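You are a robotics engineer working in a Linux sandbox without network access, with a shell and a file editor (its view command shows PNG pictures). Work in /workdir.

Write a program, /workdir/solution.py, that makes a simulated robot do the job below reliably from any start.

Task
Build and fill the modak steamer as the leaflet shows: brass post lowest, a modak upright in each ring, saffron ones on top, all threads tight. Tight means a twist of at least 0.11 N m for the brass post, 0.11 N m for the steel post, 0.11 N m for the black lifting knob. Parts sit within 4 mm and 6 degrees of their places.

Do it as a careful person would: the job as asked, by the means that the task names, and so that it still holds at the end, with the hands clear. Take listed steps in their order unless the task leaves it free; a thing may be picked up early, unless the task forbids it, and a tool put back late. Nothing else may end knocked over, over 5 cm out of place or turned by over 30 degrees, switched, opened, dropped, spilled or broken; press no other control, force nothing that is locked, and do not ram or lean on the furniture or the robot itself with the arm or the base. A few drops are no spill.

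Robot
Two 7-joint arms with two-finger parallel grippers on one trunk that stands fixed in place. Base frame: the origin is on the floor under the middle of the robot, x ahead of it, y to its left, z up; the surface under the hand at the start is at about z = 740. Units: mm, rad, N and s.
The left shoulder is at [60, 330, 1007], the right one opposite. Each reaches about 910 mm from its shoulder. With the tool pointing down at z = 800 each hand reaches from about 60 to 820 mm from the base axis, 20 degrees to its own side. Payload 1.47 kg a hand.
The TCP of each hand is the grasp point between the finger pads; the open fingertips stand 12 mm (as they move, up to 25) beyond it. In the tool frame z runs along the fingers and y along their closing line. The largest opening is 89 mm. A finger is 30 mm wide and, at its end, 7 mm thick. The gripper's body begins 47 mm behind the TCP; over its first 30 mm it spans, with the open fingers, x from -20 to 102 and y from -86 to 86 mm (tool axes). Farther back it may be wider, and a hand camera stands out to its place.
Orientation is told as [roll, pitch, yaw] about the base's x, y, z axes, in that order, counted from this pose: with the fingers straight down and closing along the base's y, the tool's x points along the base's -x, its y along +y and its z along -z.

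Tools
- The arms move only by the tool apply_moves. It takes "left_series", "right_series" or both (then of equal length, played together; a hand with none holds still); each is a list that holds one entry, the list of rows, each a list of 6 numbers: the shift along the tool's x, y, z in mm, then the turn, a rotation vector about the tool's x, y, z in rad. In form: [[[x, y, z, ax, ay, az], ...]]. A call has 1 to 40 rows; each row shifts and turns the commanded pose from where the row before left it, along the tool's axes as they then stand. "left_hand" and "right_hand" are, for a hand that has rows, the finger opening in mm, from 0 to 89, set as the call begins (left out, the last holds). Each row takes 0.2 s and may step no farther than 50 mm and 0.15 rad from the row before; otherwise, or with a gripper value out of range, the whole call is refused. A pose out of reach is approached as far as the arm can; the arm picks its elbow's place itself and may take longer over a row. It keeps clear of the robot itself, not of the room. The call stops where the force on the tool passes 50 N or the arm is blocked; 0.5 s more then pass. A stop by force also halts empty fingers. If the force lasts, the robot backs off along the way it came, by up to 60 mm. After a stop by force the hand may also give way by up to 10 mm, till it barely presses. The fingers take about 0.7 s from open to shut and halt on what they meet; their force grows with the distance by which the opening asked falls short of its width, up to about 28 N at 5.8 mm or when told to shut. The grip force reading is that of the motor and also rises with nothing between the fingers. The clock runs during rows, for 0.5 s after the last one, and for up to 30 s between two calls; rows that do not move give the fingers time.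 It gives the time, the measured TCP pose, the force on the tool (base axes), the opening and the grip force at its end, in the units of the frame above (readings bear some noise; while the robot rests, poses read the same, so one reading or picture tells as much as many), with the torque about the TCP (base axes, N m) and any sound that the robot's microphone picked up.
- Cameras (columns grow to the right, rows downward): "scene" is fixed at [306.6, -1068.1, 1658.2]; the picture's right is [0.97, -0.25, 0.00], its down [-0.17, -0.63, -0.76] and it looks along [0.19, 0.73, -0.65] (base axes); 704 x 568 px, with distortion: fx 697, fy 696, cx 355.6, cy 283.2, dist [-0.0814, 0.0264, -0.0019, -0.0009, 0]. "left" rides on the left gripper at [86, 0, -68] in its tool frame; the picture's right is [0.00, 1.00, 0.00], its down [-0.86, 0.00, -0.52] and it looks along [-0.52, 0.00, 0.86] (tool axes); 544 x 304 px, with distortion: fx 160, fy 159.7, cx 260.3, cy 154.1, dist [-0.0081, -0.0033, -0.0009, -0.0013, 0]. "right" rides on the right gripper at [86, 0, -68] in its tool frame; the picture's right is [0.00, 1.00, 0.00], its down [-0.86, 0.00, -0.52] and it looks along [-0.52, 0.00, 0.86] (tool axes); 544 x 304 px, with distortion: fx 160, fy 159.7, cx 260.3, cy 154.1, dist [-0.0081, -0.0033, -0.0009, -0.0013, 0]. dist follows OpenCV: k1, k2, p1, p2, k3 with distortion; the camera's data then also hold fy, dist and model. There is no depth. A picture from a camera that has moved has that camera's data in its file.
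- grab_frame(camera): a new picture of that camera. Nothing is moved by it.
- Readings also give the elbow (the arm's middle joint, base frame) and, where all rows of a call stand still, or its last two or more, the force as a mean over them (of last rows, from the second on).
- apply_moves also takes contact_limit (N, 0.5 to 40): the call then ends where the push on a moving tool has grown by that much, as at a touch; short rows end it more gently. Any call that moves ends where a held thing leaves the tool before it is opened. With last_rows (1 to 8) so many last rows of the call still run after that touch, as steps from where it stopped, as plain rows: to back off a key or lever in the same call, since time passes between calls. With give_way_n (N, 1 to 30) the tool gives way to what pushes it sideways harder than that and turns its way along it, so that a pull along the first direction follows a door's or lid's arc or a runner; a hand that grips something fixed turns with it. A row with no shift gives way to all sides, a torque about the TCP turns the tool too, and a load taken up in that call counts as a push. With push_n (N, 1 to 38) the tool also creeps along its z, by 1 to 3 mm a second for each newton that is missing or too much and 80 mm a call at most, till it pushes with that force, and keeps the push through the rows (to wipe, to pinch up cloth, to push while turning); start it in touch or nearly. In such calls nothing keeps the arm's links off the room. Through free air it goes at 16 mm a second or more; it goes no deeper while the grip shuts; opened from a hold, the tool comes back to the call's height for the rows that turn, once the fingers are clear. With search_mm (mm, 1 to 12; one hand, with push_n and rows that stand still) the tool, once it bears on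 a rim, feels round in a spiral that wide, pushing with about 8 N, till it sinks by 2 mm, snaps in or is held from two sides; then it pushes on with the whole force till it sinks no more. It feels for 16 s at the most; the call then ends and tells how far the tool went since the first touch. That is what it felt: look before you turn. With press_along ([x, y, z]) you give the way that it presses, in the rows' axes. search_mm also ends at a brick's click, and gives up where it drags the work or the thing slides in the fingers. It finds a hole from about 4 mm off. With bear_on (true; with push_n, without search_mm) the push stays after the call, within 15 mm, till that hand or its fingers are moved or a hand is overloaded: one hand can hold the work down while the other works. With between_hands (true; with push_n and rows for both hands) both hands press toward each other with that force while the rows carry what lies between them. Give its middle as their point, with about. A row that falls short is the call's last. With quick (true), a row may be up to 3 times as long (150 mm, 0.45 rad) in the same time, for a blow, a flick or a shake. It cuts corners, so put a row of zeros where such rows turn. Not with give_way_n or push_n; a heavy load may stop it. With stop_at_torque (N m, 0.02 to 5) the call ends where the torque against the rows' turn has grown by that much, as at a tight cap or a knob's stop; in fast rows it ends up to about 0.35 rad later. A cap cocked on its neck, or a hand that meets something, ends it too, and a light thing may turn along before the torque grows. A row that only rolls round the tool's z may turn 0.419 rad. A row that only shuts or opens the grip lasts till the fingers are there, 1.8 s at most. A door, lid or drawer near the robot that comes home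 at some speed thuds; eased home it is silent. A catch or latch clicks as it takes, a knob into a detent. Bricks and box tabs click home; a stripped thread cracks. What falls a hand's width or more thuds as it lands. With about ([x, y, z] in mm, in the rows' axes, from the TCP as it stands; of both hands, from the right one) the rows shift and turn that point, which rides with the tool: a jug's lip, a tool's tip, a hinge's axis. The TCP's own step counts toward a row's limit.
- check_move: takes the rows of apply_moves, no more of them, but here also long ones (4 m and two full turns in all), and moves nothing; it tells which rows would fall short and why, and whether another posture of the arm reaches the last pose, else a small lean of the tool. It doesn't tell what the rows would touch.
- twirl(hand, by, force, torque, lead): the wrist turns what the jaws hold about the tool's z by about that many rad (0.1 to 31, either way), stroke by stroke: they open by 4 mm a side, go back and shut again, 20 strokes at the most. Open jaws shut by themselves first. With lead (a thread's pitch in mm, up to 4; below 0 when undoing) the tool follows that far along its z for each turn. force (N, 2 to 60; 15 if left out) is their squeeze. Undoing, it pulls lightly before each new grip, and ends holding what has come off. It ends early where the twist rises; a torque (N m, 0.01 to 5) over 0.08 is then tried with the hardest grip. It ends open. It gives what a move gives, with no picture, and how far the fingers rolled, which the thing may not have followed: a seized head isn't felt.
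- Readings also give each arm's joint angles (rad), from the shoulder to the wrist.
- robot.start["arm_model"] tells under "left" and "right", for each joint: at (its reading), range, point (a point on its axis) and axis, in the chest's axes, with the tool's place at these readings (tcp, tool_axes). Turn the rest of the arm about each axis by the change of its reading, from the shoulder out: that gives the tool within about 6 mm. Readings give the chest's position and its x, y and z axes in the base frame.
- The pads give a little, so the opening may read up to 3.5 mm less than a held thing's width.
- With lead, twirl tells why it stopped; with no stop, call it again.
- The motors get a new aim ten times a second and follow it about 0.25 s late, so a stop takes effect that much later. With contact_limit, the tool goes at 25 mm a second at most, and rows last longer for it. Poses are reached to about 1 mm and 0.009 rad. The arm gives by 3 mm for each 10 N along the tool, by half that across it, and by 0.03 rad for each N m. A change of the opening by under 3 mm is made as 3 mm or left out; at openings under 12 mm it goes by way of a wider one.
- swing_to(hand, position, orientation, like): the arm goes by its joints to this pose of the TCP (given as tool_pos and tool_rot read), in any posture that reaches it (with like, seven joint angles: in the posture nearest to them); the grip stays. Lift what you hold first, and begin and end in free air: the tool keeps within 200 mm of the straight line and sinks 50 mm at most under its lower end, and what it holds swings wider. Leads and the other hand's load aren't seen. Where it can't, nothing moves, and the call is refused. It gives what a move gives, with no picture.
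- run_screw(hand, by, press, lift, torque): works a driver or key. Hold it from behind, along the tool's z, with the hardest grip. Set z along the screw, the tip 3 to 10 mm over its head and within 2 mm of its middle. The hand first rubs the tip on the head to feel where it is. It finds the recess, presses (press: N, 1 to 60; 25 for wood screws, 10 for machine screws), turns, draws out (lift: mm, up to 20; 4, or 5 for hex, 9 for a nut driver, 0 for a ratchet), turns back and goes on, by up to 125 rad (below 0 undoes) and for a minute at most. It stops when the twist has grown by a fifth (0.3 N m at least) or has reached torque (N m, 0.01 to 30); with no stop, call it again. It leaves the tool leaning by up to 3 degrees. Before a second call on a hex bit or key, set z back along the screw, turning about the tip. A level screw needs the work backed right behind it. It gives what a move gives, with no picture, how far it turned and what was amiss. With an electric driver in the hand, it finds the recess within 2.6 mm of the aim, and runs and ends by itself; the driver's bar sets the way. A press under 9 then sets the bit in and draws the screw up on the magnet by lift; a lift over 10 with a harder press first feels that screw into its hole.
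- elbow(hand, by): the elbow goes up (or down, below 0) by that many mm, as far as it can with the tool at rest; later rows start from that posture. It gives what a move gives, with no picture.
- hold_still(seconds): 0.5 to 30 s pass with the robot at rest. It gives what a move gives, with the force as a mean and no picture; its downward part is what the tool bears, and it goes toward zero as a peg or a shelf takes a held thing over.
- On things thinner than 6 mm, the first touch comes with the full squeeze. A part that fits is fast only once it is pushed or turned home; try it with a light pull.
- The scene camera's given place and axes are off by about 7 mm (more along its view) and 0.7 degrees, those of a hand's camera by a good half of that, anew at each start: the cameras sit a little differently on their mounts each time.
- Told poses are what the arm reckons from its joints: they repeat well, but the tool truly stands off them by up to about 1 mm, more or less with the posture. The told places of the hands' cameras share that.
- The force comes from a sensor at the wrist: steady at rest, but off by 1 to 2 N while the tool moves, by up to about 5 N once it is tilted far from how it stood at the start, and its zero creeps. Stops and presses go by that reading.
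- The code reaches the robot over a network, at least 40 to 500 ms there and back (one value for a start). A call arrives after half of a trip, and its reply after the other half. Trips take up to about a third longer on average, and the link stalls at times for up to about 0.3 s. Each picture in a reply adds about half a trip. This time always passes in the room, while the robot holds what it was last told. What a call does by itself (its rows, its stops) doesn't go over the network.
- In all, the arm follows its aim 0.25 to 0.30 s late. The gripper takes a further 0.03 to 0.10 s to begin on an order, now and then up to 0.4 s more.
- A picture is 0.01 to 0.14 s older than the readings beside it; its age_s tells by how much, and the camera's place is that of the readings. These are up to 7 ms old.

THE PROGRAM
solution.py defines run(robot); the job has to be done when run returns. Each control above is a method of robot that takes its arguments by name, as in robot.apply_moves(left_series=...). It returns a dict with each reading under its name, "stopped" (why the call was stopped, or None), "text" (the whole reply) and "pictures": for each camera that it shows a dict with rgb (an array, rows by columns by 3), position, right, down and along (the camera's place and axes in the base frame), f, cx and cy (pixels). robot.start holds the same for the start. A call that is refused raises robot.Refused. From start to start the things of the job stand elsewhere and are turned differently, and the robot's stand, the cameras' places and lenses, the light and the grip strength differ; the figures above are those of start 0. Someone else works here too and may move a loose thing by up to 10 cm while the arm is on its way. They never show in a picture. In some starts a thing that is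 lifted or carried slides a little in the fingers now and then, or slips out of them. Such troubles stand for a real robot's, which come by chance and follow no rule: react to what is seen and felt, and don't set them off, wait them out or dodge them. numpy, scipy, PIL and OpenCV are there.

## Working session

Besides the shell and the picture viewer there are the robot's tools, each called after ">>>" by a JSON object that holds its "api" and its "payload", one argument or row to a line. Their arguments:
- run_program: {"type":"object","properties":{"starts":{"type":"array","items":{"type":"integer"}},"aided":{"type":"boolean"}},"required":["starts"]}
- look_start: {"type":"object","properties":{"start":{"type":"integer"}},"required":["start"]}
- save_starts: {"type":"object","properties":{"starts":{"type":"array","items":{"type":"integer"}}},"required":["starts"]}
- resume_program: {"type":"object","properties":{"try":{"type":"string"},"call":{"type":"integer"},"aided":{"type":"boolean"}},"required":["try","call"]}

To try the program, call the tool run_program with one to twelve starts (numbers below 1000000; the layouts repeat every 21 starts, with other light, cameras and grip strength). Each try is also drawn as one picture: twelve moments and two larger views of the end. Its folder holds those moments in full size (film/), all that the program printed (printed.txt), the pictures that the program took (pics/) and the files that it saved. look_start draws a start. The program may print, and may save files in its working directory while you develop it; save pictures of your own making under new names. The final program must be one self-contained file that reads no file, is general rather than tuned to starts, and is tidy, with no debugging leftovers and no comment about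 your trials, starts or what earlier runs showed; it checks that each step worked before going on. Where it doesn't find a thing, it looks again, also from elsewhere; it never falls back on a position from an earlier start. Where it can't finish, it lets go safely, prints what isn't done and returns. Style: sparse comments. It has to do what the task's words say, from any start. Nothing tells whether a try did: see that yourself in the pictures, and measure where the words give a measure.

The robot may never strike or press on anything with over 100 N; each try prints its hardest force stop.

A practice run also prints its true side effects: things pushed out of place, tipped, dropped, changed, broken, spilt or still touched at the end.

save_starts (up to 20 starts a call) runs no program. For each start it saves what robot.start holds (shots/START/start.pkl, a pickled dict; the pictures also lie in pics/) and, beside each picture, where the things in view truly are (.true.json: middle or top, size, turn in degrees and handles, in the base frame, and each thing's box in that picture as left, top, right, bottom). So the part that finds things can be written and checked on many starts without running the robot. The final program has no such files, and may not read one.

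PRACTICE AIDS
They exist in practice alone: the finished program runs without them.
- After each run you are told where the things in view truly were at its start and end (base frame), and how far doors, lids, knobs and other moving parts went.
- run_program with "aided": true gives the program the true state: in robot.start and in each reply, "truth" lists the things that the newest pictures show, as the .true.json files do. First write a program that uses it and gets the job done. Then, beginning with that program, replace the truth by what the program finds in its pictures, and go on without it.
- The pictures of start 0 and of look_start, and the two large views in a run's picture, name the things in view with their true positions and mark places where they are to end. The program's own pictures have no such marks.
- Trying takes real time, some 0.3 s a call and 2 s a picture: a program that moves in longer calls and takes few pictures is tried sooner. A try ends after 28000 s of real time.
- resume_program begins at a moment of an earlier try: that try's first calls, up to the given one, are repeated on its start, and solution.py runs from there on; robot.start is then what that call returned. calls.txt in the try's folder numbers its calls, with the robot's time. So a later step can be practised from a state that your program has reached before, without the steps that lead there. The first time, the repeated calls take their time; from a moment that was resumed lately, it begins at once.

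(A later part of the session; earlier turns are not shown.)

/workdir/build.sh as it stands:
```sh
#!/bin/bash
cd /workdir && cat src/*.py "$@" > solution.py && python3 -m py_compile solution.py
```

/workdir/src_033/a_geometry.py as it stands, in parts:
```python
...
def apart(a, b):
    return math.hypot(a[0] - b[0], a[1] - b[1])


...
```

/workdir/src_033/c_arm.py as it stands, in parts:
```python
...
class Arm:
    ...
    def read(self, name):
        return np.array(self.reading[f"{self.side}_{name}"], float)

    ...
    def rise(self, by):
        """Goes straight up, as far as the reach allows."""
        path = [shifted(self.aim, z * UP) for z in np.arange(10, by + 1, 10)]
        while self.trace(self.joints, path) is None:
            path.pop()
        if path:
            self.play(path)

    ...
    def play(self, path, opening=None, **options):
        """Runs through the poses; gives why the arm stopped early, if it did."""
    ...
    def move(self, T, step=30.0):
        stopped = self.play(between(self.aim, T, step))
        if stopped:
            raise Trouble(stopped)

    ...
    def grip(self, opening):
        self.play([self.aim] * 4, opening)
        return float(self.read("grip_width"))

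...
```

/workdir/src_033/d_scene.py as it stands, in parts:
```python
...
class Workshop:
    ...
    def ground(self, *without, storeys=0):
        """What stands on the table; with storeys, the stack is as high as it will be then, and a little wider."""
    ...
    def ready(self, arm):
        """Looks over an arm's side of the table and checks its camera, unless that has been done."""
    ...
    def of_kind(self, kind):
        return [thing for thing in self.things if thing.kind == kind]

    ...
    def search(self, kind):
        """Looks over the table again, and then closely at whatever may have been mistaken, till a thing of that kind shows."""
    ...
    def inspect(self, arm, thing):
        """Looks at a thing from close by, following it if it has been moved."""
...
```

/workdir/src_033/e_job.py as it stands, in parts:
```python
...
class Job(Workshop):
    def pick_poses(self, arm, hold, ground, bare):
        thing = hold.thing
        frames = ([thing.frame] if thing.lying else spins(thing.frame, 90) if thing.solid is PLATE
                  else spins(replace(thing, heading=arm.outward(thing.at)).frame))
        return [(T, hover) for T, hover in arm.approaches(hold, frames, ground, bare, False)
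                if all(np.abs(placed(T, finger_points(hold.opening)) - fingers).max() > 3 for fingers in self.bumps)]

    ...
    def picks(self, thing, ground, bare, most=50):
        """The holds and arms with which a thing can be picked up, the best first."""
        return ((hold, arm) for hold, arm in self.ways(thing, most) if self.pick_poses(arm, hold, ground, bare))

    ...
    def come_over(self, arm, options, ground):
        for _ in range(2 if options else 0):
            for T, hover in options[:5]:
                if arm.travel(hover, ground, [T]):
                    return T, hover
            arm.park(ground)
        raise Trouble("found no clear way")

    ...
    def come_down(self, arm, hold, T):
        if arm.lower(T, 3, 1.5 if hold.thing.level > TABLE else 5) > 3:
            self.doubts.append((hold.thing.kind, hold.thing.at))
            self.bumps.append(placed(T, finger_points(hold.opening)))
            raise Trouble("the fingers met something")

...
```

```bash
cd /workdir && cat > tmp/gf2.py <<'E'
import re,sys,glob
for f in sorted(glob.glob('/workdir/runs/%s*/log.txt'%sys.argv[1])):
    L=open(f).read().split('\n'); out=[]; plain=[]
    for i,l in enumerate(L):
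        m=re.search(r'> pick (\w)\w+ hold\((\w)\w+ modak@(.*)\)',l)
        if not m: continue
        seq=[];j=i+1;z=None
        while j<len(L) and L[j].lstrip().startswith('#'):
            x=re.search(r"apply . (\d+) (\{.*?\})? ?\[.*?, .*?, (.*?)\] F.* w (\S+) (\S+) t\d+(.*)",L[j]); j+=1
            if not x: continue
            a=re.search(r"_hand': ([0-9.]+)",x.group(2) or '')
            if a and float(a.group(1))<40.05 and not (seq and float(a.group(1))>asked+3): asked=float(a.group(1)); st='S' if 'STOP' in x.group(6) else ''; z=x.group(3)
            if x.group(1)=='2' and z and len(seq)<7 and not a: seq.append('%s%.1f>%s/%s'%(st,asked,x.group(4),x.group(5)))
        if len(seq)==1: plain.append(seq[0].replace('37.1>',''))
        elif seq and not('lying' in l and '32' in f): out.append('   %s%s %s z%s: '%(m.group(1),m.group(2),m.group(3),z)+' '.join(seq))
    print(f.split('/')[-2],*plain); print(*out,sep='\n') if out else 0
E
python3 tmp/gf2.py 033 | cut -c1-210
```

```text
033_start32 38.8/3.7 38.4/2.7 38.8/3.8 38.4/2.8 S38.0/2.6 38.4/2.9 38.4/2.6
   lw 400.9,118.4 h0 w38 z769.2: 37.1>38.4/2.1 36.7>38.0/3.7
   lw 398.4,114.1 h0 w38 z769.0: 37.1>38.0/2.0 S36.7>38.0/2.8
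   lw 338.8,-26.1 h0 w38 z768.0: 37.1>38.0/1.6 S36.6>37.6/3.6
   lw 574.9,-28.9 h0 w38 z768.1: 37.1>37.6/2.1 36.7>37.6/2.0 36.3>37.6/2.5
   rs 667.3,-77.7 h0 w38 z768.1: 37.1>38.0/1.7 36.6>37.6/1.8 36.2>37.6/2.3 35.8>37.2/3.5
   rw 704.2,-170.9 h0 w38 z772.8: 37.1>38.4/2.1 36.7>38.0/3.0
   lw 807.0,133.8 h0 w38 z772.3: 37.1>38.0/1.8 36.6>38.0/2.5
   ls 544.1,-220.6 h0 w38 z770.7: 37.1>37.6/1.4 36.6>37.6/1.7 36.1>36.9/2.4
   rs 641.2,-161.3 h0 w38 z769.9: 37.1>38.0/2.3 36.8>38.0/2.1 36.4>37.6/3.2
033_start33 38.5/3.0 38.8/3.8 38.5/2.8 38.5/3.2 38.5/3.1 38.5/3.5 38.8/3.6 38.8/3.7 38.8/2.8 38.5/3.4 38.8/3.3 38.1/2.6 38.5/3.3
   rs 613.7,-155.7 h0 w38 z770.9: 37.1>38.1/1.8 36.6>38.1/2.3 36.3>37.4/3.8
   rs 661.5,-263.7 h0 w38 z769.4: S37.1>38.1/1.2 36.5>37.4/3.5
   rs 716.2,-108.1 h356 lying w38 z775.3: 37.1>38.1/1.8 36.6>37.4/2.1 36.2>37.4/2.9
   rs 677.4,-129.7 h242 lying w38 z777.0: 37.1>38.1/1.6 36.6>37.4/2.2 36.2>37.4/2.1 35.8>37.1/4.6
   rs 678.4,-128.3 h-0 lying w38 z776.8: 37.1>37.4/1.7 36.6>37.1/2.4
033_start34 38.8/3.9 38.5/3.0 38.5/3.1 38.5/2.7 38.5/3.4 38.8/3.6 38.5/2.6 38.0/3.3 38.8/4.1 38.5/3.6 38.5/2.4 38.5/3.5 38.0/3.2
033_start35 38.9/4.0 38.4/3.8 38.4/3.3 38.4/3.7 38.9/4.1 38.0/2.9 38.4/3.3 38.9/3.2 38.4/3.4 38.4/2.7 38.9/2.8
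   lw 537.3,-7.1 h0 w38 z769.3: 37.1>38.0/2.1 36.7>37.6/2.8
   lw 662.0,-154.3 h0 w38 z772.9: 37.1>38.0/1.8 36.6>38.0/2.4
033_start36 S38.1/2.8 38.7/4.1 38.7/5.0 38.7/4.1 38.7/5.1 38.5/2.6 38.7/4.3 38.7/3.7 38.5/2.6 38.5/3.6 38.1/2.5 38.5/3.0 38.5/3.6
033_start37
033_start38 38.5/2.6 38.5/3.4 38.7/3.4 38.7/3.4 38.5/4.0 38.5/2.5 38.5/3.3
   lw 518.9,-163.1 h0 w38 z770.7: S37.1>37.7/0.9 36.5>37.7/2.2 S36.1>36.9/1.0 S35.5>36.4/2.6
   rw 820.5,-116.1 h0 w38 z772.7: 37.1>37.7/1.2 36.5>37.7/1.9 S36.1>36.9/2.3 35.7>36.9/2.8
033_start39 38.8/3.3 38.4/3.3 38.1/2.6 38.8/3.3 38.4/3.7 38.4/3.2 38.4/3.6 38.4/4.1
   rw 382.5,-86.2 h0 w38 z767.7: 37.1>38.1/2.0 S36.7>37.5/1.5 S36.2>36.9/0.8 S35.5>35.6/2.4
   rw 606.1,-321.8 h0 w38 z768.7: 37.1>38.1/2.2 36.7>37.2/4.4
   rw 803.1,-184.5 h0 w38 z773.1: S37.1>37.5/1.8 S36.6>36.9/1.4 36.1>36.9/1.0 S35.5>36.3/2.2 35.1>35.6/4.6
   ls 471.3,-191.5 h0 w38 z769.4: S37.1>37.5/1.2 S36.5>36.9/2.3 36.2>36.9/2.6
   rs 610.1,-23.7 h0 w38 z924.9: S37.1>36.9/1.4 36.6>37.2/0.1 S35.7>35.6/2.0 35.2>36.0/0.8 S34.6>35.6/2.1 S34.2>34.7/2.3
   ls 609.2,-23.0 h0 w38 z924.8: 37.1>36.9/0.0 36.2>36.3/0.7 35.5>36.0/2.0 35.1>35.6/1.7 34.6>35.6/3.0
033_start40 38.4/3.3 38.7/3.5 38.4/4.2 38.4/3.3 38.4/3.1 38.1/2.8 38.4/3.2 38.4/4.1 38.7/3.7
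   rw 681.6,-393.0 h0 w38 z769.2: 37.1>38.1/2.1 36.7>38.1/2.7
   rw 825.1,-214.5 h0 w38 z772.5: 37.1>37.5/1.9 36.7>37.5/2.4
   rs 503.5,-382.4 h0 w38 z771.4: 37.1>37.5/1.7 36.6>37.5/1.8 36.2>37.5/2.9
033_start41 38.0/2.5 38.4/3.4 38.4/4.8 37.6/2.4 37.6/2.6 38.0/3.1 38.4/2.8 38.8/3.7 38.4/3.3 38.4/4.5
   lw 758.7,4.9 h0 w38 z772.6: 37.1>37.6/1.6 36.6>37.6/2.1 S36.2>37.2/1.4 S35.7>36.4/2.5
   lw 645.3,130.4 h0 w38 z770.8: 37.1>37.2/0.7 36.4>36.8/1.9 36.0>36.8/1.9 35.5>36.4/2.7
   rs 546.7,-534.7 h0 w38 z769.1: S37.1>38.0/1.1 S36.5>37.6/1.4 S36.0>37.2/2.4
```

```bash
cd /workdir && cat > tmp/odd.py <<'E'
import re,sys
for run in sys.argv[1:]:
    print('==',run); ctx='';held=''
    for l in open(f'/workdir/runs/{run}/log.txt'):
        m=re.search(r'> (\w+)',l)
        if m: ctx=m.group(1)
        m=re.search(r'> pick \w+ hold\((.*?)@',l)
        if m: held=m.group(1)
        m=re.search(r"(#\d+) \w+ . (\d+) (\{.*?\})? ?\[(.*?)\] F \[(.*?)\] Tz \S+ w (\S+) (\S+) t\d+(.*)",l)
        if not m or ctx in('run','tighten'): continue
        F=[float(x) for x in m.group(5).split(',')]; rest=m.group(8).strip(); o=m.group(3) or ''
        usual=('force on the tool changed' in rest and ("1.5}" in o or "2.5}" in o)) or ('left the tool' in rest and '_hand' in o)
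        if max(map(abs,F))>3.6 and 'modak' in held or max(map(abs,F))>6 or rest and not usual or 'sound' in rest or 'heard' in rest: print(m.group(1),ctx,held,m.group(4),F,re.sub(r'stopped in |\(.* hand\): the ','',rest)[:50])
E
python3 tmp/odd.py 033_start39 033_start38 | cut -c1-150; cat runs/033_start39/calls.txt | sed -n '655,660p' | cut -c1-200; tail -3 runs/033_start39/printed.txt
```

```text
== 033_start39
== 033_start38
#333 put_on_table steel post 461.6, -249.3, 835.0 [0.3, 0.3, -0.1] STOP row 8 held thing left the tool; the commanded
#402 centre steel post 404.6, -122.9, 848.1 [0.0, 0.3, -0.5] STOP row 4 held thing left the tool; the commanded
#563 find_stack white modak 677.7, -97.5, 908.8 [0.3, 1.0, -0.3] STOP row 10 held thing left the tool; the commande
655 1528.0 s apply_moves
656 1529.8 s apply_moves
657 1530.0 s grab_frame
658 1537.5 s apply_moves
659 1539.9 s apply_moves
660 1541.0 s apply_moves
smodak: missed the smodak
the steamer is built and filled
calls 792 pics 149 t 1793.2
```

```bash
cd /workdir && grep -n "> pick.*modak" runs/033_start39/log.txt | cut -d: -f1 | while read n; do sed -n "$((n+1))p" runs/033_start39/log.txt | awk '{printf "%s ", $1}'; done; echo; cp solution.py tmp/keep.py; printf 'def run(robot):\n    pass\n' > solution.py
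```

```text
#186 #214 #233 #255 #401 #422 #441 #472 #606 #635 #655 #721 #754 #773 
```

>>> {"api": "resume_program", "payload": {
  "try": "033_start39",
  "call": 654
}}

```text
start 39: the program ran to its end; ended at 1526 s after 0 calls; force stops 0; side effects: none; picture: runs/034_start39/film.png
truly, at the start (base frame, mm): steamer base middle [614.0, 25.0, 763.0], turned -83.0 degrees; steamer plate middle [541.0, 252.0, 747.0], turned -114.0 degrees; white modak middle [678.0, -294.0, 761.0], turned -108.0 degrees; white modak middle [537.0, -290.0, 761.0], turned 8.0 degrees; white modak middle [607.0, -321.0, 761.0], turned -162.0 degrees; white modak middle [805.0, -184.0, 761.0], turned 1.0 degrees; steamer plate middle [635.0, 551.0, 747.0], turned 60.0 degrees; white modak middle [384.0, -85.0, 761.0], turned 21.0 degrees; white modak middle [872.0, -348.0, 761.0], turned -179.0 degrees; white modak middle [764.0, -301.0, 761.0], turned 91.0 degrees; white modak middle [773.0, -54.0, 761.0], turned -80.0 degrees; steamer plate middle [798.0, 303.0, 747.0], turned -71.0 degrees; saffron modak middle [478.0, -37.0, 761.0], turned 11.0 degrees; saffron modak middle [472.0, -191.0, 761.0], turned -64.0 degrees; saffron modak middle [611.0, -163.0, 761.0], turned -12.0 degrees; saffron modak middle [693.0, -205.0, 761.0], turned 104.0 degrees
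truly, at the end (base frame, mm): steamer base middle [610.0, 25.0, 763.0], turned -85.0 degrees; steamer plate middle [610.0, 24.0, 779.0], turned 178.0 degrees; white modak middle [560.0, 25.0, 796.0], turned -112.0 degrees; white modak middle [607.0, -24.0, 796.0], turned 92.0 degrees; white modak middle [609.0, 75.0, 796.0], turned -75.0 degrees; steamer plate middle [610.0, 25.0, 840.0], turned 5.0 degrees; white modak middle [660.0, 23.0, 796.0], turned -17.0 degrees; white modak middle [560.0, 20.0, 857.0], turned -172.0 degrees; white modak middle [613.0, -24.0, 857.0], turned -175.0 degrees; white modak middle [661.0, 29.0, 857.0], turned -95.0 degrees; steamer plate middle [610.0, 25.0, 901.0], turned -175.0 degrees; saffron modak middle [613.0, -23.0, 918.0], turned 31.0 degrees; saffron modak middle [660.0, 27.0, 918.0], turned -9.0 degrees; saffron modak middle [611.0, -163.0, 761.0], turned -12.0 degrees; saffron modak middle [693.0, -205.0, 761.0], turned 104.0 degrees; brass post middle [610.0, 25.0, 811.0], turned 114.0 degrees
```

```bash
cd /workdir && cat > dev/e16.py <<'E'


def _inject():
    def work(self):
        arm = self.arms[0]; self.ready(arm)
        y = self.of_kind('base')[0].at[1]
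        if y > 100: series = [[(37.1, 6)] * 9, [(37.1, 16)] * 9, [(37.1, 3.1)] * 9, [(36.5, 6)] * 9]
        elif y > 0: series = [[(a, d) for a in (37.1, 36.5, 36, 35.5, 35.5, 35.5, 36, 36.5, 37.1)] for d in (6, 6, 3.1, 3.1)]
        else: series = [[(a, 6) for a in (37.1, 36, 35, 34, 33, 34, 35, 36, 37.1)]] * 2
        ms = sorted((t for t in self.things if 'modak' in t.kind), key=lambda t: abs(apart(t.at, arm.shoulder) - 540))
        for s in series:
            while ms:
                try:
                    m = self.inspect(arm, ms.pop(0)); ground, bare = self.ground(), self.ground(m)
                    hold = next(h for h, a in self.picks(m, ground, bare)); arm.grip(53)
                    T, hover = self.come_over(arm, self.pick_poses(arm, hold, ground, bare), ground)
                    self.come_down(arm, hold, T)
                except (Trouble, StopIteration): continue
                out = []
                for a, d in s:
                    arm.grip(a + d); arm.grip(a); S = 'S' if arm.reading['stopped'] else ''
                    arm.play([arm.aim] * 2); out.append('%s%.1f>%.1f/%.1f' % (S, a, arm.read('grip_width'), arm.read('grasp_force')))
                print('d%.0f' % d, *out, flush=True)
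                arm.grip(53); arm.move(hover); break
        arm.rise(80); out = []
        for a in (37.1, 37.1, 37.1, 36.5, 36, 35.5, 35, 34.5):
            arm.grip(a + 6); arm.grip(a); arm.play([arm.aim] * 2); out.append('%.1f>%.1f/%.1f' % (a, arm.read('grip_width'), arm.read('grasp_force')))
        print('air', *out, flush=True)
    Job.work = work


_inject()
E
./build.sh dev/log.py dev/e16.py
```

```text
(no output)
```

>>> {"api": "run_program", "payload": {
  "starts": [36,39,41]
}}

```text
start 36: the program ran to its end; ended at 352 s after 203 calls; force stops 0; side effects: none; picture: runs/035_start36/film.png
truly, at the start (base frame, mm): steamer base middle [620.0, 150.0, 763.0], turned -90.0 degrees; steamer plate middle [504.0, 368.0, 747.0], turned -76.0 degrees; white modak middle [657.0, -179.0, 761.0], turned -6.0 degrees; white modak middle [404.0, 136.0, 761.0], turned -137.0 degrees; white modak middle [469.0, 45.0, 761.0], turned 57.0 degrees; white modak middle [472.0, -280.0, 761.0], turned 153.0 degrees; steamer plate middle [539.0, 640.0, 747.0], turned -57.0 degrees; white modak middle [454.0, -35.0, 761.0], turned 75.0 degrees; white modak middle [774.0, -208.0, 761.0], turned 153.0 degrees; white modak middle [630.0, 27.0, 761.0], turned 79.0 degrees; white modak middle [697.0, -42.0, 761.0], turned -37.0 degrees; steamer plate middle [795.0, 396.0, 747.0], turned -88.0 degrees; saffron modak middle [548.0, -51.0, 761.0], turned 104.0 degrees; saffron modak middle [496.0, -129.0, 761.0], turned -58.0 degrees; saffron modak middle [557.0, 26.0, 761.0], turned 81.0 degrees; saffron modak middle [563.0, -250.0, 761.0], turned 84.0 degrees
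truly, at the end (base frame, mm): steamer base middle [620.0, 150.0, 763.0], turned -90.0 degrees; steamer plate middle [504.0, 368.0, 747.0], turned -76.0 degrees; white modak middle [657.0, -179.0, 761.0], turned -6.0 degrees; white modak middle [404.0, 136.0, 761.0], turned -137.0 degrees; white modak middle [470.0, 46.0, 761.0], turned 57.0 degrees; white modak middle [472.0, -280.0, 761.0], turned 153.0 degrees; steamer plate middle [539.0, 640.0, 747.0], turned -57.0 degrees; white modak middle [455.0, -35.0, 761.0], turned 75.0 degrees; white modak middle [774.0, -208.0, 761.0], turned 153.0 degrees; white modak middle [630.0, 27.0, 761.0], turned 79.0 degrees; white modak middle [697.0, -42.0, 761.0], turned -37.0 degrees; steamer plate middle [795.0, 396.0, 747.0], turned -88.0 degrees; saffron modak middle [549.0, -50.0, 761.0], turned 104.0 degrees; saffron modak middle [496.0, -129.0, 761.0], turned -58.0 degrees; saffron modak middle [558.0, 27.0, 761.0], turned 80.0 degrees; saffron modak middle [563.0, -250.0, 761.0], turned 84.0 degrees
d6 37.1>38.7/3.4 37.1>38.7/2.9 37.1>38.7/4.5 37.1>38.7/3.5 37.1>38.7/2.8 37.1>38.7/5.0 37.1>38.7/3.5 37.1>38.7/2.8 S37.1>38.7/4.0
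d16 37.1>38.5/3.4 37.1>38.7/2.4 37.1>38.7/2.4 37.1>38.7/2.6 37.1>38.7/2.2 37.1>38.7/3.3 37.1>38.7/2.5 37.1>38.5/2.9 37.1>38.7/2.8
d3 37.1>38.7/3.9 37.1>38.7/3.8 37.1>38.7/2.7 37.1>38.7/3.1 37.1>38.7/3.0 37.1>38.7/2.7 37.1>38.7/2.7 37.1>38.7/2.9 37.1>38.7/2.9
d6 36.5>38.5/3.7 36.5>38.5/5.6 36.5>38.5/3.5 36.5>38.5/3.9 36.5>38.5/3.9 36.5>38.5/4.5 36.5>38.5/3.5 36.5>38.5/4.6 36.5>38.5/3.5
air 37.1>37.2/0.2 37.1>37.2/0.1 37.1>37.2/0.1 36.5>36.1/0.0 36.0>36.1/0.0 35.5>35.2/0.1 35.0>35.2/0.0 34.5>34.1/0.0
not done: plate, brass post, wmodak, wmodak, wmodak, wmodak, plate, st
calls 203 pics 20 t 351.6

start 39: the program ran to its end; ended at 334 s after 201 calls; force stops 0; side effects: none; picture: runs/035_start39/film.png
truly, at the start (base frame, mm): steamer base middle [614.0, 25.0, 763.0], turned -83.0 degrees; steamer plate middle [541.0, 252.0, 747.0], turned -114.0 degrees; white modak middle [678.0, -294.0, 761.0], turned -108.0 degrees; white modak middle [537.0, -290.0, 761.0], turned 8.0 degrees; white modak middle [607.0, -321.0, 761.0], turned -162.0 degrees; white modak middle [805.0, -184.0, 761.0], turned 1.0 degrees; steamer plate middle [635.0, 551.0, 747.0], turned 60.0 degrees; white modak middle [384.0, -85.0, 761.0], turned 21.0 degrees; white modak middle [872.0, -348.0, 761.0], turned -179.0 degrees; white modak middle [764.0, -301.0, 761.0], turned 91.0 degrees; white modak middle [773.0, -54.0, 761.0], turned -80.0 degrees; steamer plate middle [798.0, 303.0, 747.0], turned -71.0 degrees; saffron modak middle [478.0, -37.0, 761.0], turned 11.0 degrees; saffron modak middle [472.0, -191.0, 761.0], turned -64.0 degrees; saffron modak middle [611.0, -163.0, 761.0], turned -12.0 degrees; saffron modak middle [693.0, -205.0, 761.0],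 turned 104.0 degrees
truly, at the end (base frame, mm): steamer base middle [614.0, 25.0, 763.0], turned -83.0 degrees; steamer plate middle [541.0, 252.0, 747.0], turned -114.0 degrees; white modak middle [678.0, -294.0, 761.0], turned -108.0 degrees; white modak middle [537.0, -290.0, 761.0], turned 8.0 degrees; white modak middle [607.0, -321.0, 761.0], turned -162.0 degrees; white modak middle [805.0, -184.0, 761.0], turned 1.0 degrees; steamer plate middle [635.0, 551.0, 747.0], turned 60.0 degrees; white modak middle [384.0, -86.0, 761.0], turned 21.0 degrees; white modak middle [872.0, -348.0, 761.0], turned -179.0 degrees; white modak middle [764.0, -301.0, 761.0], turned 91.0 degrees; white modak middle [773.0, -54.0, 761.0], turned -80.0 degrees; steamer plate middle [798.0, 303.0, 747.0], turned -71.0 degrees; saffron modak middle [477.0, -38.0, 761.0], turned 10.0 degrees; saffron modak middle [472.0, -191.0, 761.0], turned -64.0 degrees; saffron modak middle [611.0, -164.0, 761.0], turned -12.0 degrees; saffron modak middle [693.0, -205.0, 761.0], turned 104.0 degrees
d6 37.1>38.4/3.2 36.5>38.1/3.8 36.0>37.5/6.7 35.5>37.5/6.0 35.5>37.5/5.6 35.5>37.5/6.7 36.0>38.1/4.3 36.5>38.1/3.5 37.1>38.4/3.8
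d6 37.1>38.1/2.1 S36.5>37.2/1.3 S36.0>36.9/0.7 S35.5>36.3/0.2 35.5>36.0/1.6 35.5>36.3/1.0 36.0>36.3/0.6 36.5>36.9/0.8 37.1>36.9/0.0
d3 37.1>38.4/3.2 S36.5>38.4/0.0 36.0>36.9/2.8 35.5>36.3/4.2 35.5>36.9/3.5 35.5>36.9/3.2 36.0>36.3/4.4 36.5>37.2/1.6 37.1>37.2/1.0
d3 37.1>38.1/2.3 S36.5>37.2/2.8 36.0>36.9/4.5 35.5>36.9/5.2 35.5>37.2/4.0 35.5>36.9/4.8 36.0>36.9/4.7 36.5>37.5/1.9 37.1>37.5/1.2
air 37.1>36.9/0.0 37.1>36.9/0.1 37.1>36.9/0.1 36.5>36.9/0.1 36.0>35.6/0.1 35.5>35.6/0.1 35.0>34.7/0.0 34.5>34.7/0.1
not done: plate, brass post, wmodak, wmodak, wmodak, wmodak, plate, st
calls 201 pics 19 t 333.4

start 41: the program ran to its end; ended at 204 s after 131 calls; force stops 0; side effects: none; picture: runs/035_start41/film.png
truly, at the start (base frame, mm): steamer base middle [620.0, -50.0, 763.0], turned -90.0 degrees; steamer plate middle [486.0, 165.0, 747.0], turned -118.0 degrees; white modak middle [488.0, -86.0, 761.0], turned 151.0 degrees; white modak middle [458.0, -238.0, 761.0], turned -32.0 degrees; white modak middle [727.0, -506.0, 761.0], turned 6.0 degrees; white modak middle [699.0, -226.0, 761.0], turned -60.0 degrees; steamer plate middle [634.0, 403.0, 747.0], turned 174.0 degrees; white modak middle [553.0, -176.0, 761.0], turned -13.0 degrees; white modak middle [679.0, -362.0, 761.0], turned 102.0 degrees; white modak middle [393.0, -467.0, 761.0], turned -71.0 degrees; white modak middle [758.0, 5.0, 761.0], turned 89.0 degrees; steamer plate middle [814.0, 183.0, 747.0], turned -19.0 degrees; saffron modak middle [545.0, -535.0, 761.0], turned -74.0 degrees; saffron modak middle [572.0, -312.0, 761.0], turned 155.0 degrees; saffron modak middle [511.0, -412.0, 761.0], turned 39.0 degrees; saffron modak middle [497.0, -309.0, 761.0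], turned -118.0 degrees
truly, at the end (base frame, mm): steamer base middle [620.0, -50.0, 763.0], turned -90.0 degrees; steamer plate middle [486.0, 165.0, 747.0], turned -118.0 degrees; white modak middle [488.0, -86.0, 761.0], turned 151.0 degrees; white modak middle [458.0, -238.0, 761.0], turned -32.0 degrees; white modak middle [727.0, -506.0, 761.0], turned 6.0 degrees; white modak middle [699.0, -226.0, 761.0], turned -60.0 degrees; steamer plate middle [634.0, 403.0, 747.0], turned 174.0 degrees; white modak middle [554.0, -177.0, 761.0], turned -12.0 degrees; white modak middle [679.0, -362.0, 761.0], turned 102.0 degrees; white modak middle [393.0, -467.0, 761.0], turned -71.0 degrees; white modak middle [758.0, 5.0, 761.0], turned 89.0 degrees; steamer plate middle [814.0, 183.0, 747.0], turned -19.0 degrees; saffron modak middle [545.0, -535.0, 761.0], turned -74.0 degrees; saffron modak middle [572.0, -312.0, 761.0], turned 155.0 degrees; saffron modak middle [511.0, -412.0, 761.0], turned 39.0 degrees; saffron modak middle [497.0, -309.0, 761.0], turned -118.0 degrees
d6 37.1>37.6/2.1 36.0>37.2/3.6 35.0>36.8/6.9 34.0>36.4/9.3 33.0>36.4/9.9 34.0>36.4/7.1 35.0>37.2/4.5 36.0>37.2/3.4 37.1>37.6/1.4
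d6 37.1>38.4/3.7 36.0>38.0/6.2 35.0>37.6/9.3 34.0>37.6/11.3 33.0>37.2/14.4 34.0>37.6/10.6 35.0>37.6/9.0 36.0>38.4/5.5 37.1>38.4/3.1
air 37.1>37.2/0.0 37.1>37.2/0.2 37.1>37.2/0.1 36.5>36.0/0.1 36.0>36.0/0.0 35.5>35.2/0.0 35.0>35.2/0.0 34.5>34.0/0.0
not done: plate, brass post, wmodak, wmodak, wmodak, wmodak, plate, st
calls 131 pics 17 t 203.5
```

```bash
cd /workdir; ls; wc -l src/*.py; cat src/c_arm.py
```

```text
__pycache__
build.sh
dev
pics
runs
shots
solution.py
src
src_024
src_027
src_031
src_033
start0
tmp
  111 src/a_geometry.py
  114 src/b_vision.py
  321 src/b_world.py
   96 src/b_xholds.py
  316 src/c_arm.py
  334 src/d_scene.py
   78 src/d_screw.py
  431 src/e_job.py
 1801 total

# ---------------------------------------------------------------- arms

ALL_ROUND = range(-135, 136, 45)


def fingertip(opening):
    return float(np.interp(opening, [20, 40, 56, 72, 89], [25, 24, 22.5, 19.5, 12]))


def block(xs, ys, zs):
    return np.array(list(itertools.product(xs, ys, zs)), float)


@cache
def finger_points(opening):
    tip, out = fingertip(opening), []
    for back, thick in ((0, 7.5), (6, 7.5), (12, 13), (20, 14), (28, 15), (36, 18), (44, 27), (54, 36), (64, 45)):
        ys = opening / 2 + np.array([0.5, thick / 2, thick])
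        out.append(block(np.linspace(-15, 15, 6), np.r_[ys, -ys].clip(-86, 86), [tip - back]))
    return np.vstack(out)


PALM = block(np.linspace(-20, 20, 5), np.linspace(-50, 50, 11), [-47])
HOUSING = np.vstack([
    block([-12, 12], [-86, -70, 70, 86], [-55, -75]),
    block([-28, 0, 28], np.linspace(-52, 52, 7), [-75, -100]),
    block([-38, 0, 38], np.linspace(-45, 45, 7), [-125, -150]),
    block([-58, -45], [-16, 0, 16], [-85, -108, -130]),
    block([45, 60], [-13, 0, 13], [-95]),
    *(block([x], [-13, 0, 13], [z]) for x, z in ((75, -73), (84, -67), (93, -62), (103, -77), (112, -92)))])


def hand_clear(T, ground, opening, load=None, wide=False):
    """Whether the hand and its load are above everything; wide asks for room to spare."""
    near, gap = (10, 8) if wide else (2, 1)
    return (ground.above(placed(T, finger_points(opening)), near) > gap
            and ground.above(placed(T, PALM), near) > gap
            and ground.above(placed(T, HOUSING), 10) > gap + 3
            and (load is None or ground.above(placed(T, load), near) > gap))


class Arm:
    def __init__(self, robot, side):
        self.robot, self.side, self.reading = robot, side, robot.start
        model, chest = robot.start["arm_model"][side], np.array(robot.start["chest position"])
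        self.zero, self.limits = np.array(model["at"]), np.array(model["range"])
        self.points = np.array(model["point"]) + chest
        self.axes = np.array([unit(a) for a in model["axis"]])
        self.rest = pose(np.array(model["tcp"]) + chest, Rotation.from_matrix(np.array(model["tool_axes"]).T).as_matrix())
        self.crosses = np.array([np.cross(np.eye(3), a) for a in self.axes])
        self.shoulder = self.points[0]
        self.mount, self.calibrated, self.parked = np.eye(4), False, False
        self.aim, self.opening = self.tool, 89.0
        self.hold = self.load = None

    def read(self, name):
        return np.array(self.reading[f"{self.side}_{name}"], float)

    @property
    def tool(self):
        return pose(self.read("tool_pos"), Rotation.from_euler("xyz", self.read("tool_rot")).as_matrix() @ DOWN)

    @property
    def joints(self):
        return self.read("joint angles")

    @property
    def holding(self):
        if self.hold is None:
            return False
        if self.hold.soft:
            return self.read("grasp_force") > 0.6
        return max(1.2, self.hold.width - 13) < self.read("grip_width") < self.hold.opening - 3

    def take(self, hold):
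        self.hold, self.load = hold, hold and hold.load

    def outward(self, p):
        return heading_of(np.asarray(p)[:2] - self.shoulder[:2])

    def forward(self, q):
        d = (q - self.zero)[:, None, None]
        links = np.tile(np.eye(4), (7, 1, 1))
        links[:, :3, :3] += np.sin(d) * self.crosses + (1 - np.cos(d)) * self.crosses @ self.crosses
        links[:, :3, 3] = self.points - np.einsum("nij,nj->ni", links[:, :3, :3], self.points)
        for i in range(1, 7):
            links[i] = links[i - 1] @ links[i]
        points = np.einsum("nij,nj->ni", links[:, :3, :3], self.points) + links[:, :3, 3]
        return links[6] @ self.rest, points, np.einsum("nij,nj->ni", links[:, :3, :3], self.axes)

    def follow(self, q, T, rounds=12):
        """The joints and their places once the arm has followed to a near pose, or None if it cannot."""
        for _ in range(rounds):
            now, points, axes = self.forward(q)
            error = np.r_[(T[:3, 3] - now[:3, 3]) / 300, turn_vector(T[:3, :3] @ now[:3, :3].T)]
            if np.abs(error).max() < 2e-3:
                return q, points
            J = np.vstack([np.cross(axes, now[:3, 3] - points).T / 300, axes.T])
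            step = J.T @ np.linalg.solve(J @ J.T + 1e-3 * np.eye(6), error)
            q = q + step / max(1.0, np.abs(step).max() / 0.4)
        return None

    def comfortable(self, q, points, slack=0.0):
        stretch, edge = np.linalg.norm(points[5] - self.shoulder), 0.1 + 3 * slack
        bent_wrist = q[5] > 0.2 + 2 * slack and abs(q[4]) < 1.8 - 4 * slack
        straight_wrist = stretch > 570 + 400 * slack and q[5] > 2 * slack - 0.1 and abs(q[4]) < 0.9 - 4 * slack
        return ((bent_wrist or straight_wrist) and stretch < 646 - 30 * slack
                and np.all(q > self.limits[:, 0] + edge) and np.all(q < self.limits[:, 1] - edge))

    def posture(self, T):
        """The joints for a pose with the elbow up, or None."""
        if np.linalg.norm(T[:3, 3] - 247 * T[:3, 2] - self.shoulder) > 740:
            return None
        q = np.array([math.radians(self.outward(T[:3, 3] - 247 * T[:3, 2])) * self.axes[0, 2], 0.4, 0, 1.6, 0, 1.2, 0])
        rest = self.forward(q)[0][:3, :3].T @ T[:3, :3]
        spin = math.atan2(rest[1, 0] - rest[0, 1], rest[0, 0] + rest[1, 1])
        q[6] = spin * np.sign(self.axes[6] @ self.rest[:3, 2])
        found = self.follow(q, T, 25)
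        if found is None:
            return None
        found[0][6] = wrapped(found[0][6], 2 * math.pi)
        return found if self.comfortable(*found, slack=0.05) else None

    def arm_clear(self, points, ground):
        return ground.above(np.vstack([np.linspace(points[3], points[5], 6), points[6]]), 50) > 50

    def stance(self, T, ground, opening, load=None, wide=False):
        """The joints and their places at a pose that is in reach and clear of everything, or None."""
        state = hand_clear(T, ground, opening, load, wide) and self.posture(T)
        return state if state and self.arm_clear(state[1], ground) else None

    def approaches(self, hold, frames, ground, bare, loaded):
        """For a thing in any of these frames: the tool's pose and the one above it to come down from, the easiest first."""
        found, load, opening = [], hold.load, hold.parting if loaded else hold.opening
        for F in frames:
            T = hold.release(F) @ hold.grip
            state = T[2, 2] < -0.64 and self.stance(T, bare, opening)
            if not state:
                continue
            fingers = placed(T, finger_points(opening))
            least = max(26.0, placed(T, load)[:, 2].max() - fingers[:, 2].min() + 11)
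            raised = (shifted(T, (least + more) * UP) for more in (0, 12, 25, 45, 80, 130))
            hover = next((H for H in raised if hand_clear(H, ground, opening, load if loaded else None, True)), None)
            if hover is not None and self.stance(hover, ground, opening):
                cost = (abs(state[0][6]) / 2 + max(0.0, np.linalg.norm(state[1][5] - self.shoulder) - 590) / 12
                        + 4 * (bare.above(fingers, 5) < 1) + 1.5 * (bare.above(fingers, 10) < 1)
                        + (hover[2, 3] - T[2, 3]) / 60)
                found.append((cost, T, hover))
        return [c[1:] for c in sorted(found, key=lambda c: c[0])]

    def trace(self, q, path, ground=None):
        """The joints at the end of a path, or None if the arm cannot go it."""
        for T in path:
            state = self.follow(q, T)
            if state is None or not self.comfortable(*state) or np.abs(state[0] - q).max() > 0.45:
                return None
            if ground and not (hand_clear(T, ground, self.opening, self.load, True) and self.arm_clear(state[1], ground)):
                return None
            q = state[0]
        return q

    def detours(self, goal):
        start = self.aim
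        yield []
        pulls = (0, 0), (50, 0), (130, 0), (110, 65), (110, -65)
        for rise, (pull, aside), neutral in sorted(itertools.product(range(0, 330, 40), pulls, (0, 1)),
                                                   key=lambda c: c[0] + 1.5 * c[1][0] + abs(c[1][1]) + 120 * c[2]):
            z = max(start[2, 3], goal[2, 3]) + rise
            if z > 1130:
                continue
            a, b = (pose(at_height(T[:3, 3], z) - pull * toward(self.outward(T[:3, 3]) + aside)
                         * (apart(T[:3, 3], self.shoulder) > 500), T[:3, :3]) for T in (start, goal))
            if not neutral:
                yield [a, b]
                continue
            out = self.outward(a[:3, 3] + b[:3, 3] - self.shoulder)
            for spin in (180, 100, 260):
                yield [a, pose(at_height(self.shoulder + 520 * toward(out), z), attitude(out + spin)), b]

    def route(self, goal, ground, then=()):
        """A clear path to the goal from which the poses in then can be reached, or None."""
        step = 45 if self.load is None else 30
        for stops in self.detours(goal):
            q, last, path = self.joints, self.aim, []
            for T in stops + [goal]:
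                if np.allclose(T, last, atol=0.01):
                    continue
                rising = not path and np.allclose(T[:2], last[:2], atol=0.01) and T[2, 3] > last[2, 3]
                for winding in (0,) if rising else (0, -1, 1):
                    leg = between(last, T, step, winding)
                    end = self.trace(q, leg, None if rising else ground)
                    if end is not None:
                        break
                else:
                    break
                q, last, path = end, T, path + leg + [T]
            else:
                if self.trace(q, [T for a, b in zip([goal, *then], then) for T in between(a, b)]) is not None:
                    return path + [goal]
        return None

    def travel(self, goal, ground, then=()):
        path = self.route(goal, ground, then)
        stopped = self.play(path) if path else None
        if stopped:
            raise Trouble(stopped)
        return path is not None

    def rise(self, by):
        """Goes straight up, as far as the reach allows."""
        path = [shifted(self.aim, z * UP) for z in np.arange(10, by + 1, 10)]
        while self.trace(self.joints, path) is None:
            path.pop()
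        if path:
            self.play(path)

    def park(self, ground):
        out = math.copysign(38, self.shoulder[1])
        home = pose(at_height(self.shoulder + 400 * toward(out), 1070), attitude(out + 180))
        if not self.travel(home, ground):
            self.rise(1000 - self.tool[2, 3])
        like = self.posture(home)[0]
        if np.abs(self.joints - like).max() > 0.1:
            self.call(self.robot.swing_to, hand=self.side, position=home[:3, 3].tolist(), like=like.tolist(),
                      orientation=Rotation.from_matrix(home[:3, :3] @ DOWN.T).as_euler("xyz").tolist())
            self.aim = self.tool
        self.parked = True

    def viewpoints(self, target, distance, ground, turns, beside):
        """Tool poses that see the target, from straight above or beside that, where reach and room allow."""
        out, found = self.outward(target), []
        for lean, spin, aside in itertools.product(range(0, 45, 8), turns, {beside, -beside}):
            tip = about(toward(out + 90), -lean)
            R = tip @ attitude(out + 180 + spin, 12.5)
            eye = target + distance * tip @ UP + aside * R[:, 1]
            T = pose(eye - R @ CAMERA, R)
            state = self.stance(T, ground, self.opening, self.load, wide=True)
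            if state:
                hidden = ground.above(np.linspace(target + 85 * unit(eye - target), eye, 12), 10) < 0 and distance < 320
                cost = lean / 3 + abs(state[0][6] - self.joints[6]) + 6 * max(0, 0.55 - state[0][5]) + 20 * hidden
                found.append((cost + (apart(T[:3, 3], self.aim[:3, 3]) / 60 if beside else 0), T))
        return [T for _, T in sorted(found, key=lambda c: c[0])]

    def look(self, target, distances, ground, turns=ALL_ROUND, beside=0):
        if self.hold is None and self.opening < 89:
            self.grip(89)
        for distance in distances:
            for T in self.viewpoints(target, distance, ground, turns, beside)[:3]:
                if self.travel(T, ground):
                    return self.picture()
        return None

    def call(self, control, **arguments):
        self.parked = False
        try:
            self.reading = control(**arguments)
        except self.robot.Refused as refusal:
            self.aim = self.tool
            raise Trouble(str(refusal)) from refusal

    def play(self, path, opening=None, **options):
        """Runs through the poses; gives why the arm stopped early, if it did."""
        rows = []
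        for T in path:
            step = np.linalg.inv(self.aim) @ T
            rows.append([float(v) for v in np.r_[step[:3, 3], turn_vector(step[:3, :3])]])
            self.aim = T
        if opening is not None:
            options[f"{self.side}_hand"] = self.opening = float(opening)
        for i in range(0, len(rows), 40):
            self.call(self.robot.apply_moves, **{f"{self.side}_series": [rows[i:i + 40]]}, **options)
            if self.reading["stopped"]:
                self.aim = self.tool
                return self.reading["stopped"]
        # The commanded pose cannot be read, so its estimate is drawn toward the readings, which scatter round it.
        miss = np.linalg.inv(self.aim) @ self.tool
        share = 1.0 if np.linalg.norm(miss[:3, 3]) > 4 else 0.3 if np.abs(rows).sum() > 2 else 0.0
        self.aim = self.aim @ pose(share * miss[:3, 3], turn(share * turn_vector(miss[:3, :3])))
        return None

    def move(self, T, step=30.0):
        stopped = self.play(between(self.aim, T, step))
        if stopped:
            raise Trouble(stopped)

    def lower(self, T, limit, step):
        """Goes down to a pose unless it touches something first; gives how far above the pose it ended."""
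        self.play(between(self.aim, T, step), contact_limit=limit)
        if self.hold and not self.holding:
            raise Trouble(f"the {self.hold.thing.kind} slipped out")
        return self.tool[2, 3] - T[2, 3]

    def grip(self, opening):
        self.play([self.aim] * 4, opening)
        return float(self.read("grip_width"))

    def squeeze(self, hold):
        """Shuts on a thing, on a soft one with only about 4 N; tells whether the thing is there."""
        if not hold.soft:
            width = self.grip(0)
            return max(1.2, hold.width - 3.5) < width < hold.width + (hold.room - 6 if hold.rough else 4)
        asked = hold.width - 0.9
        for _ in range(6):
            self.grip(asked)
            self.play([self.aim] * 2)
            force = float(self.read("grasp_force"))
            if 2.3 < force < 6.5:
                return True
            self.grip(asked + 6)
            asked -= 0.9 if force < 0.5 else max((4 - force) / 4.8, -1.0)
        return False

    def picture(self):
        return Picture(self.robot.grab_frame(camera=self.side)["pictures"][self.side], self)
```

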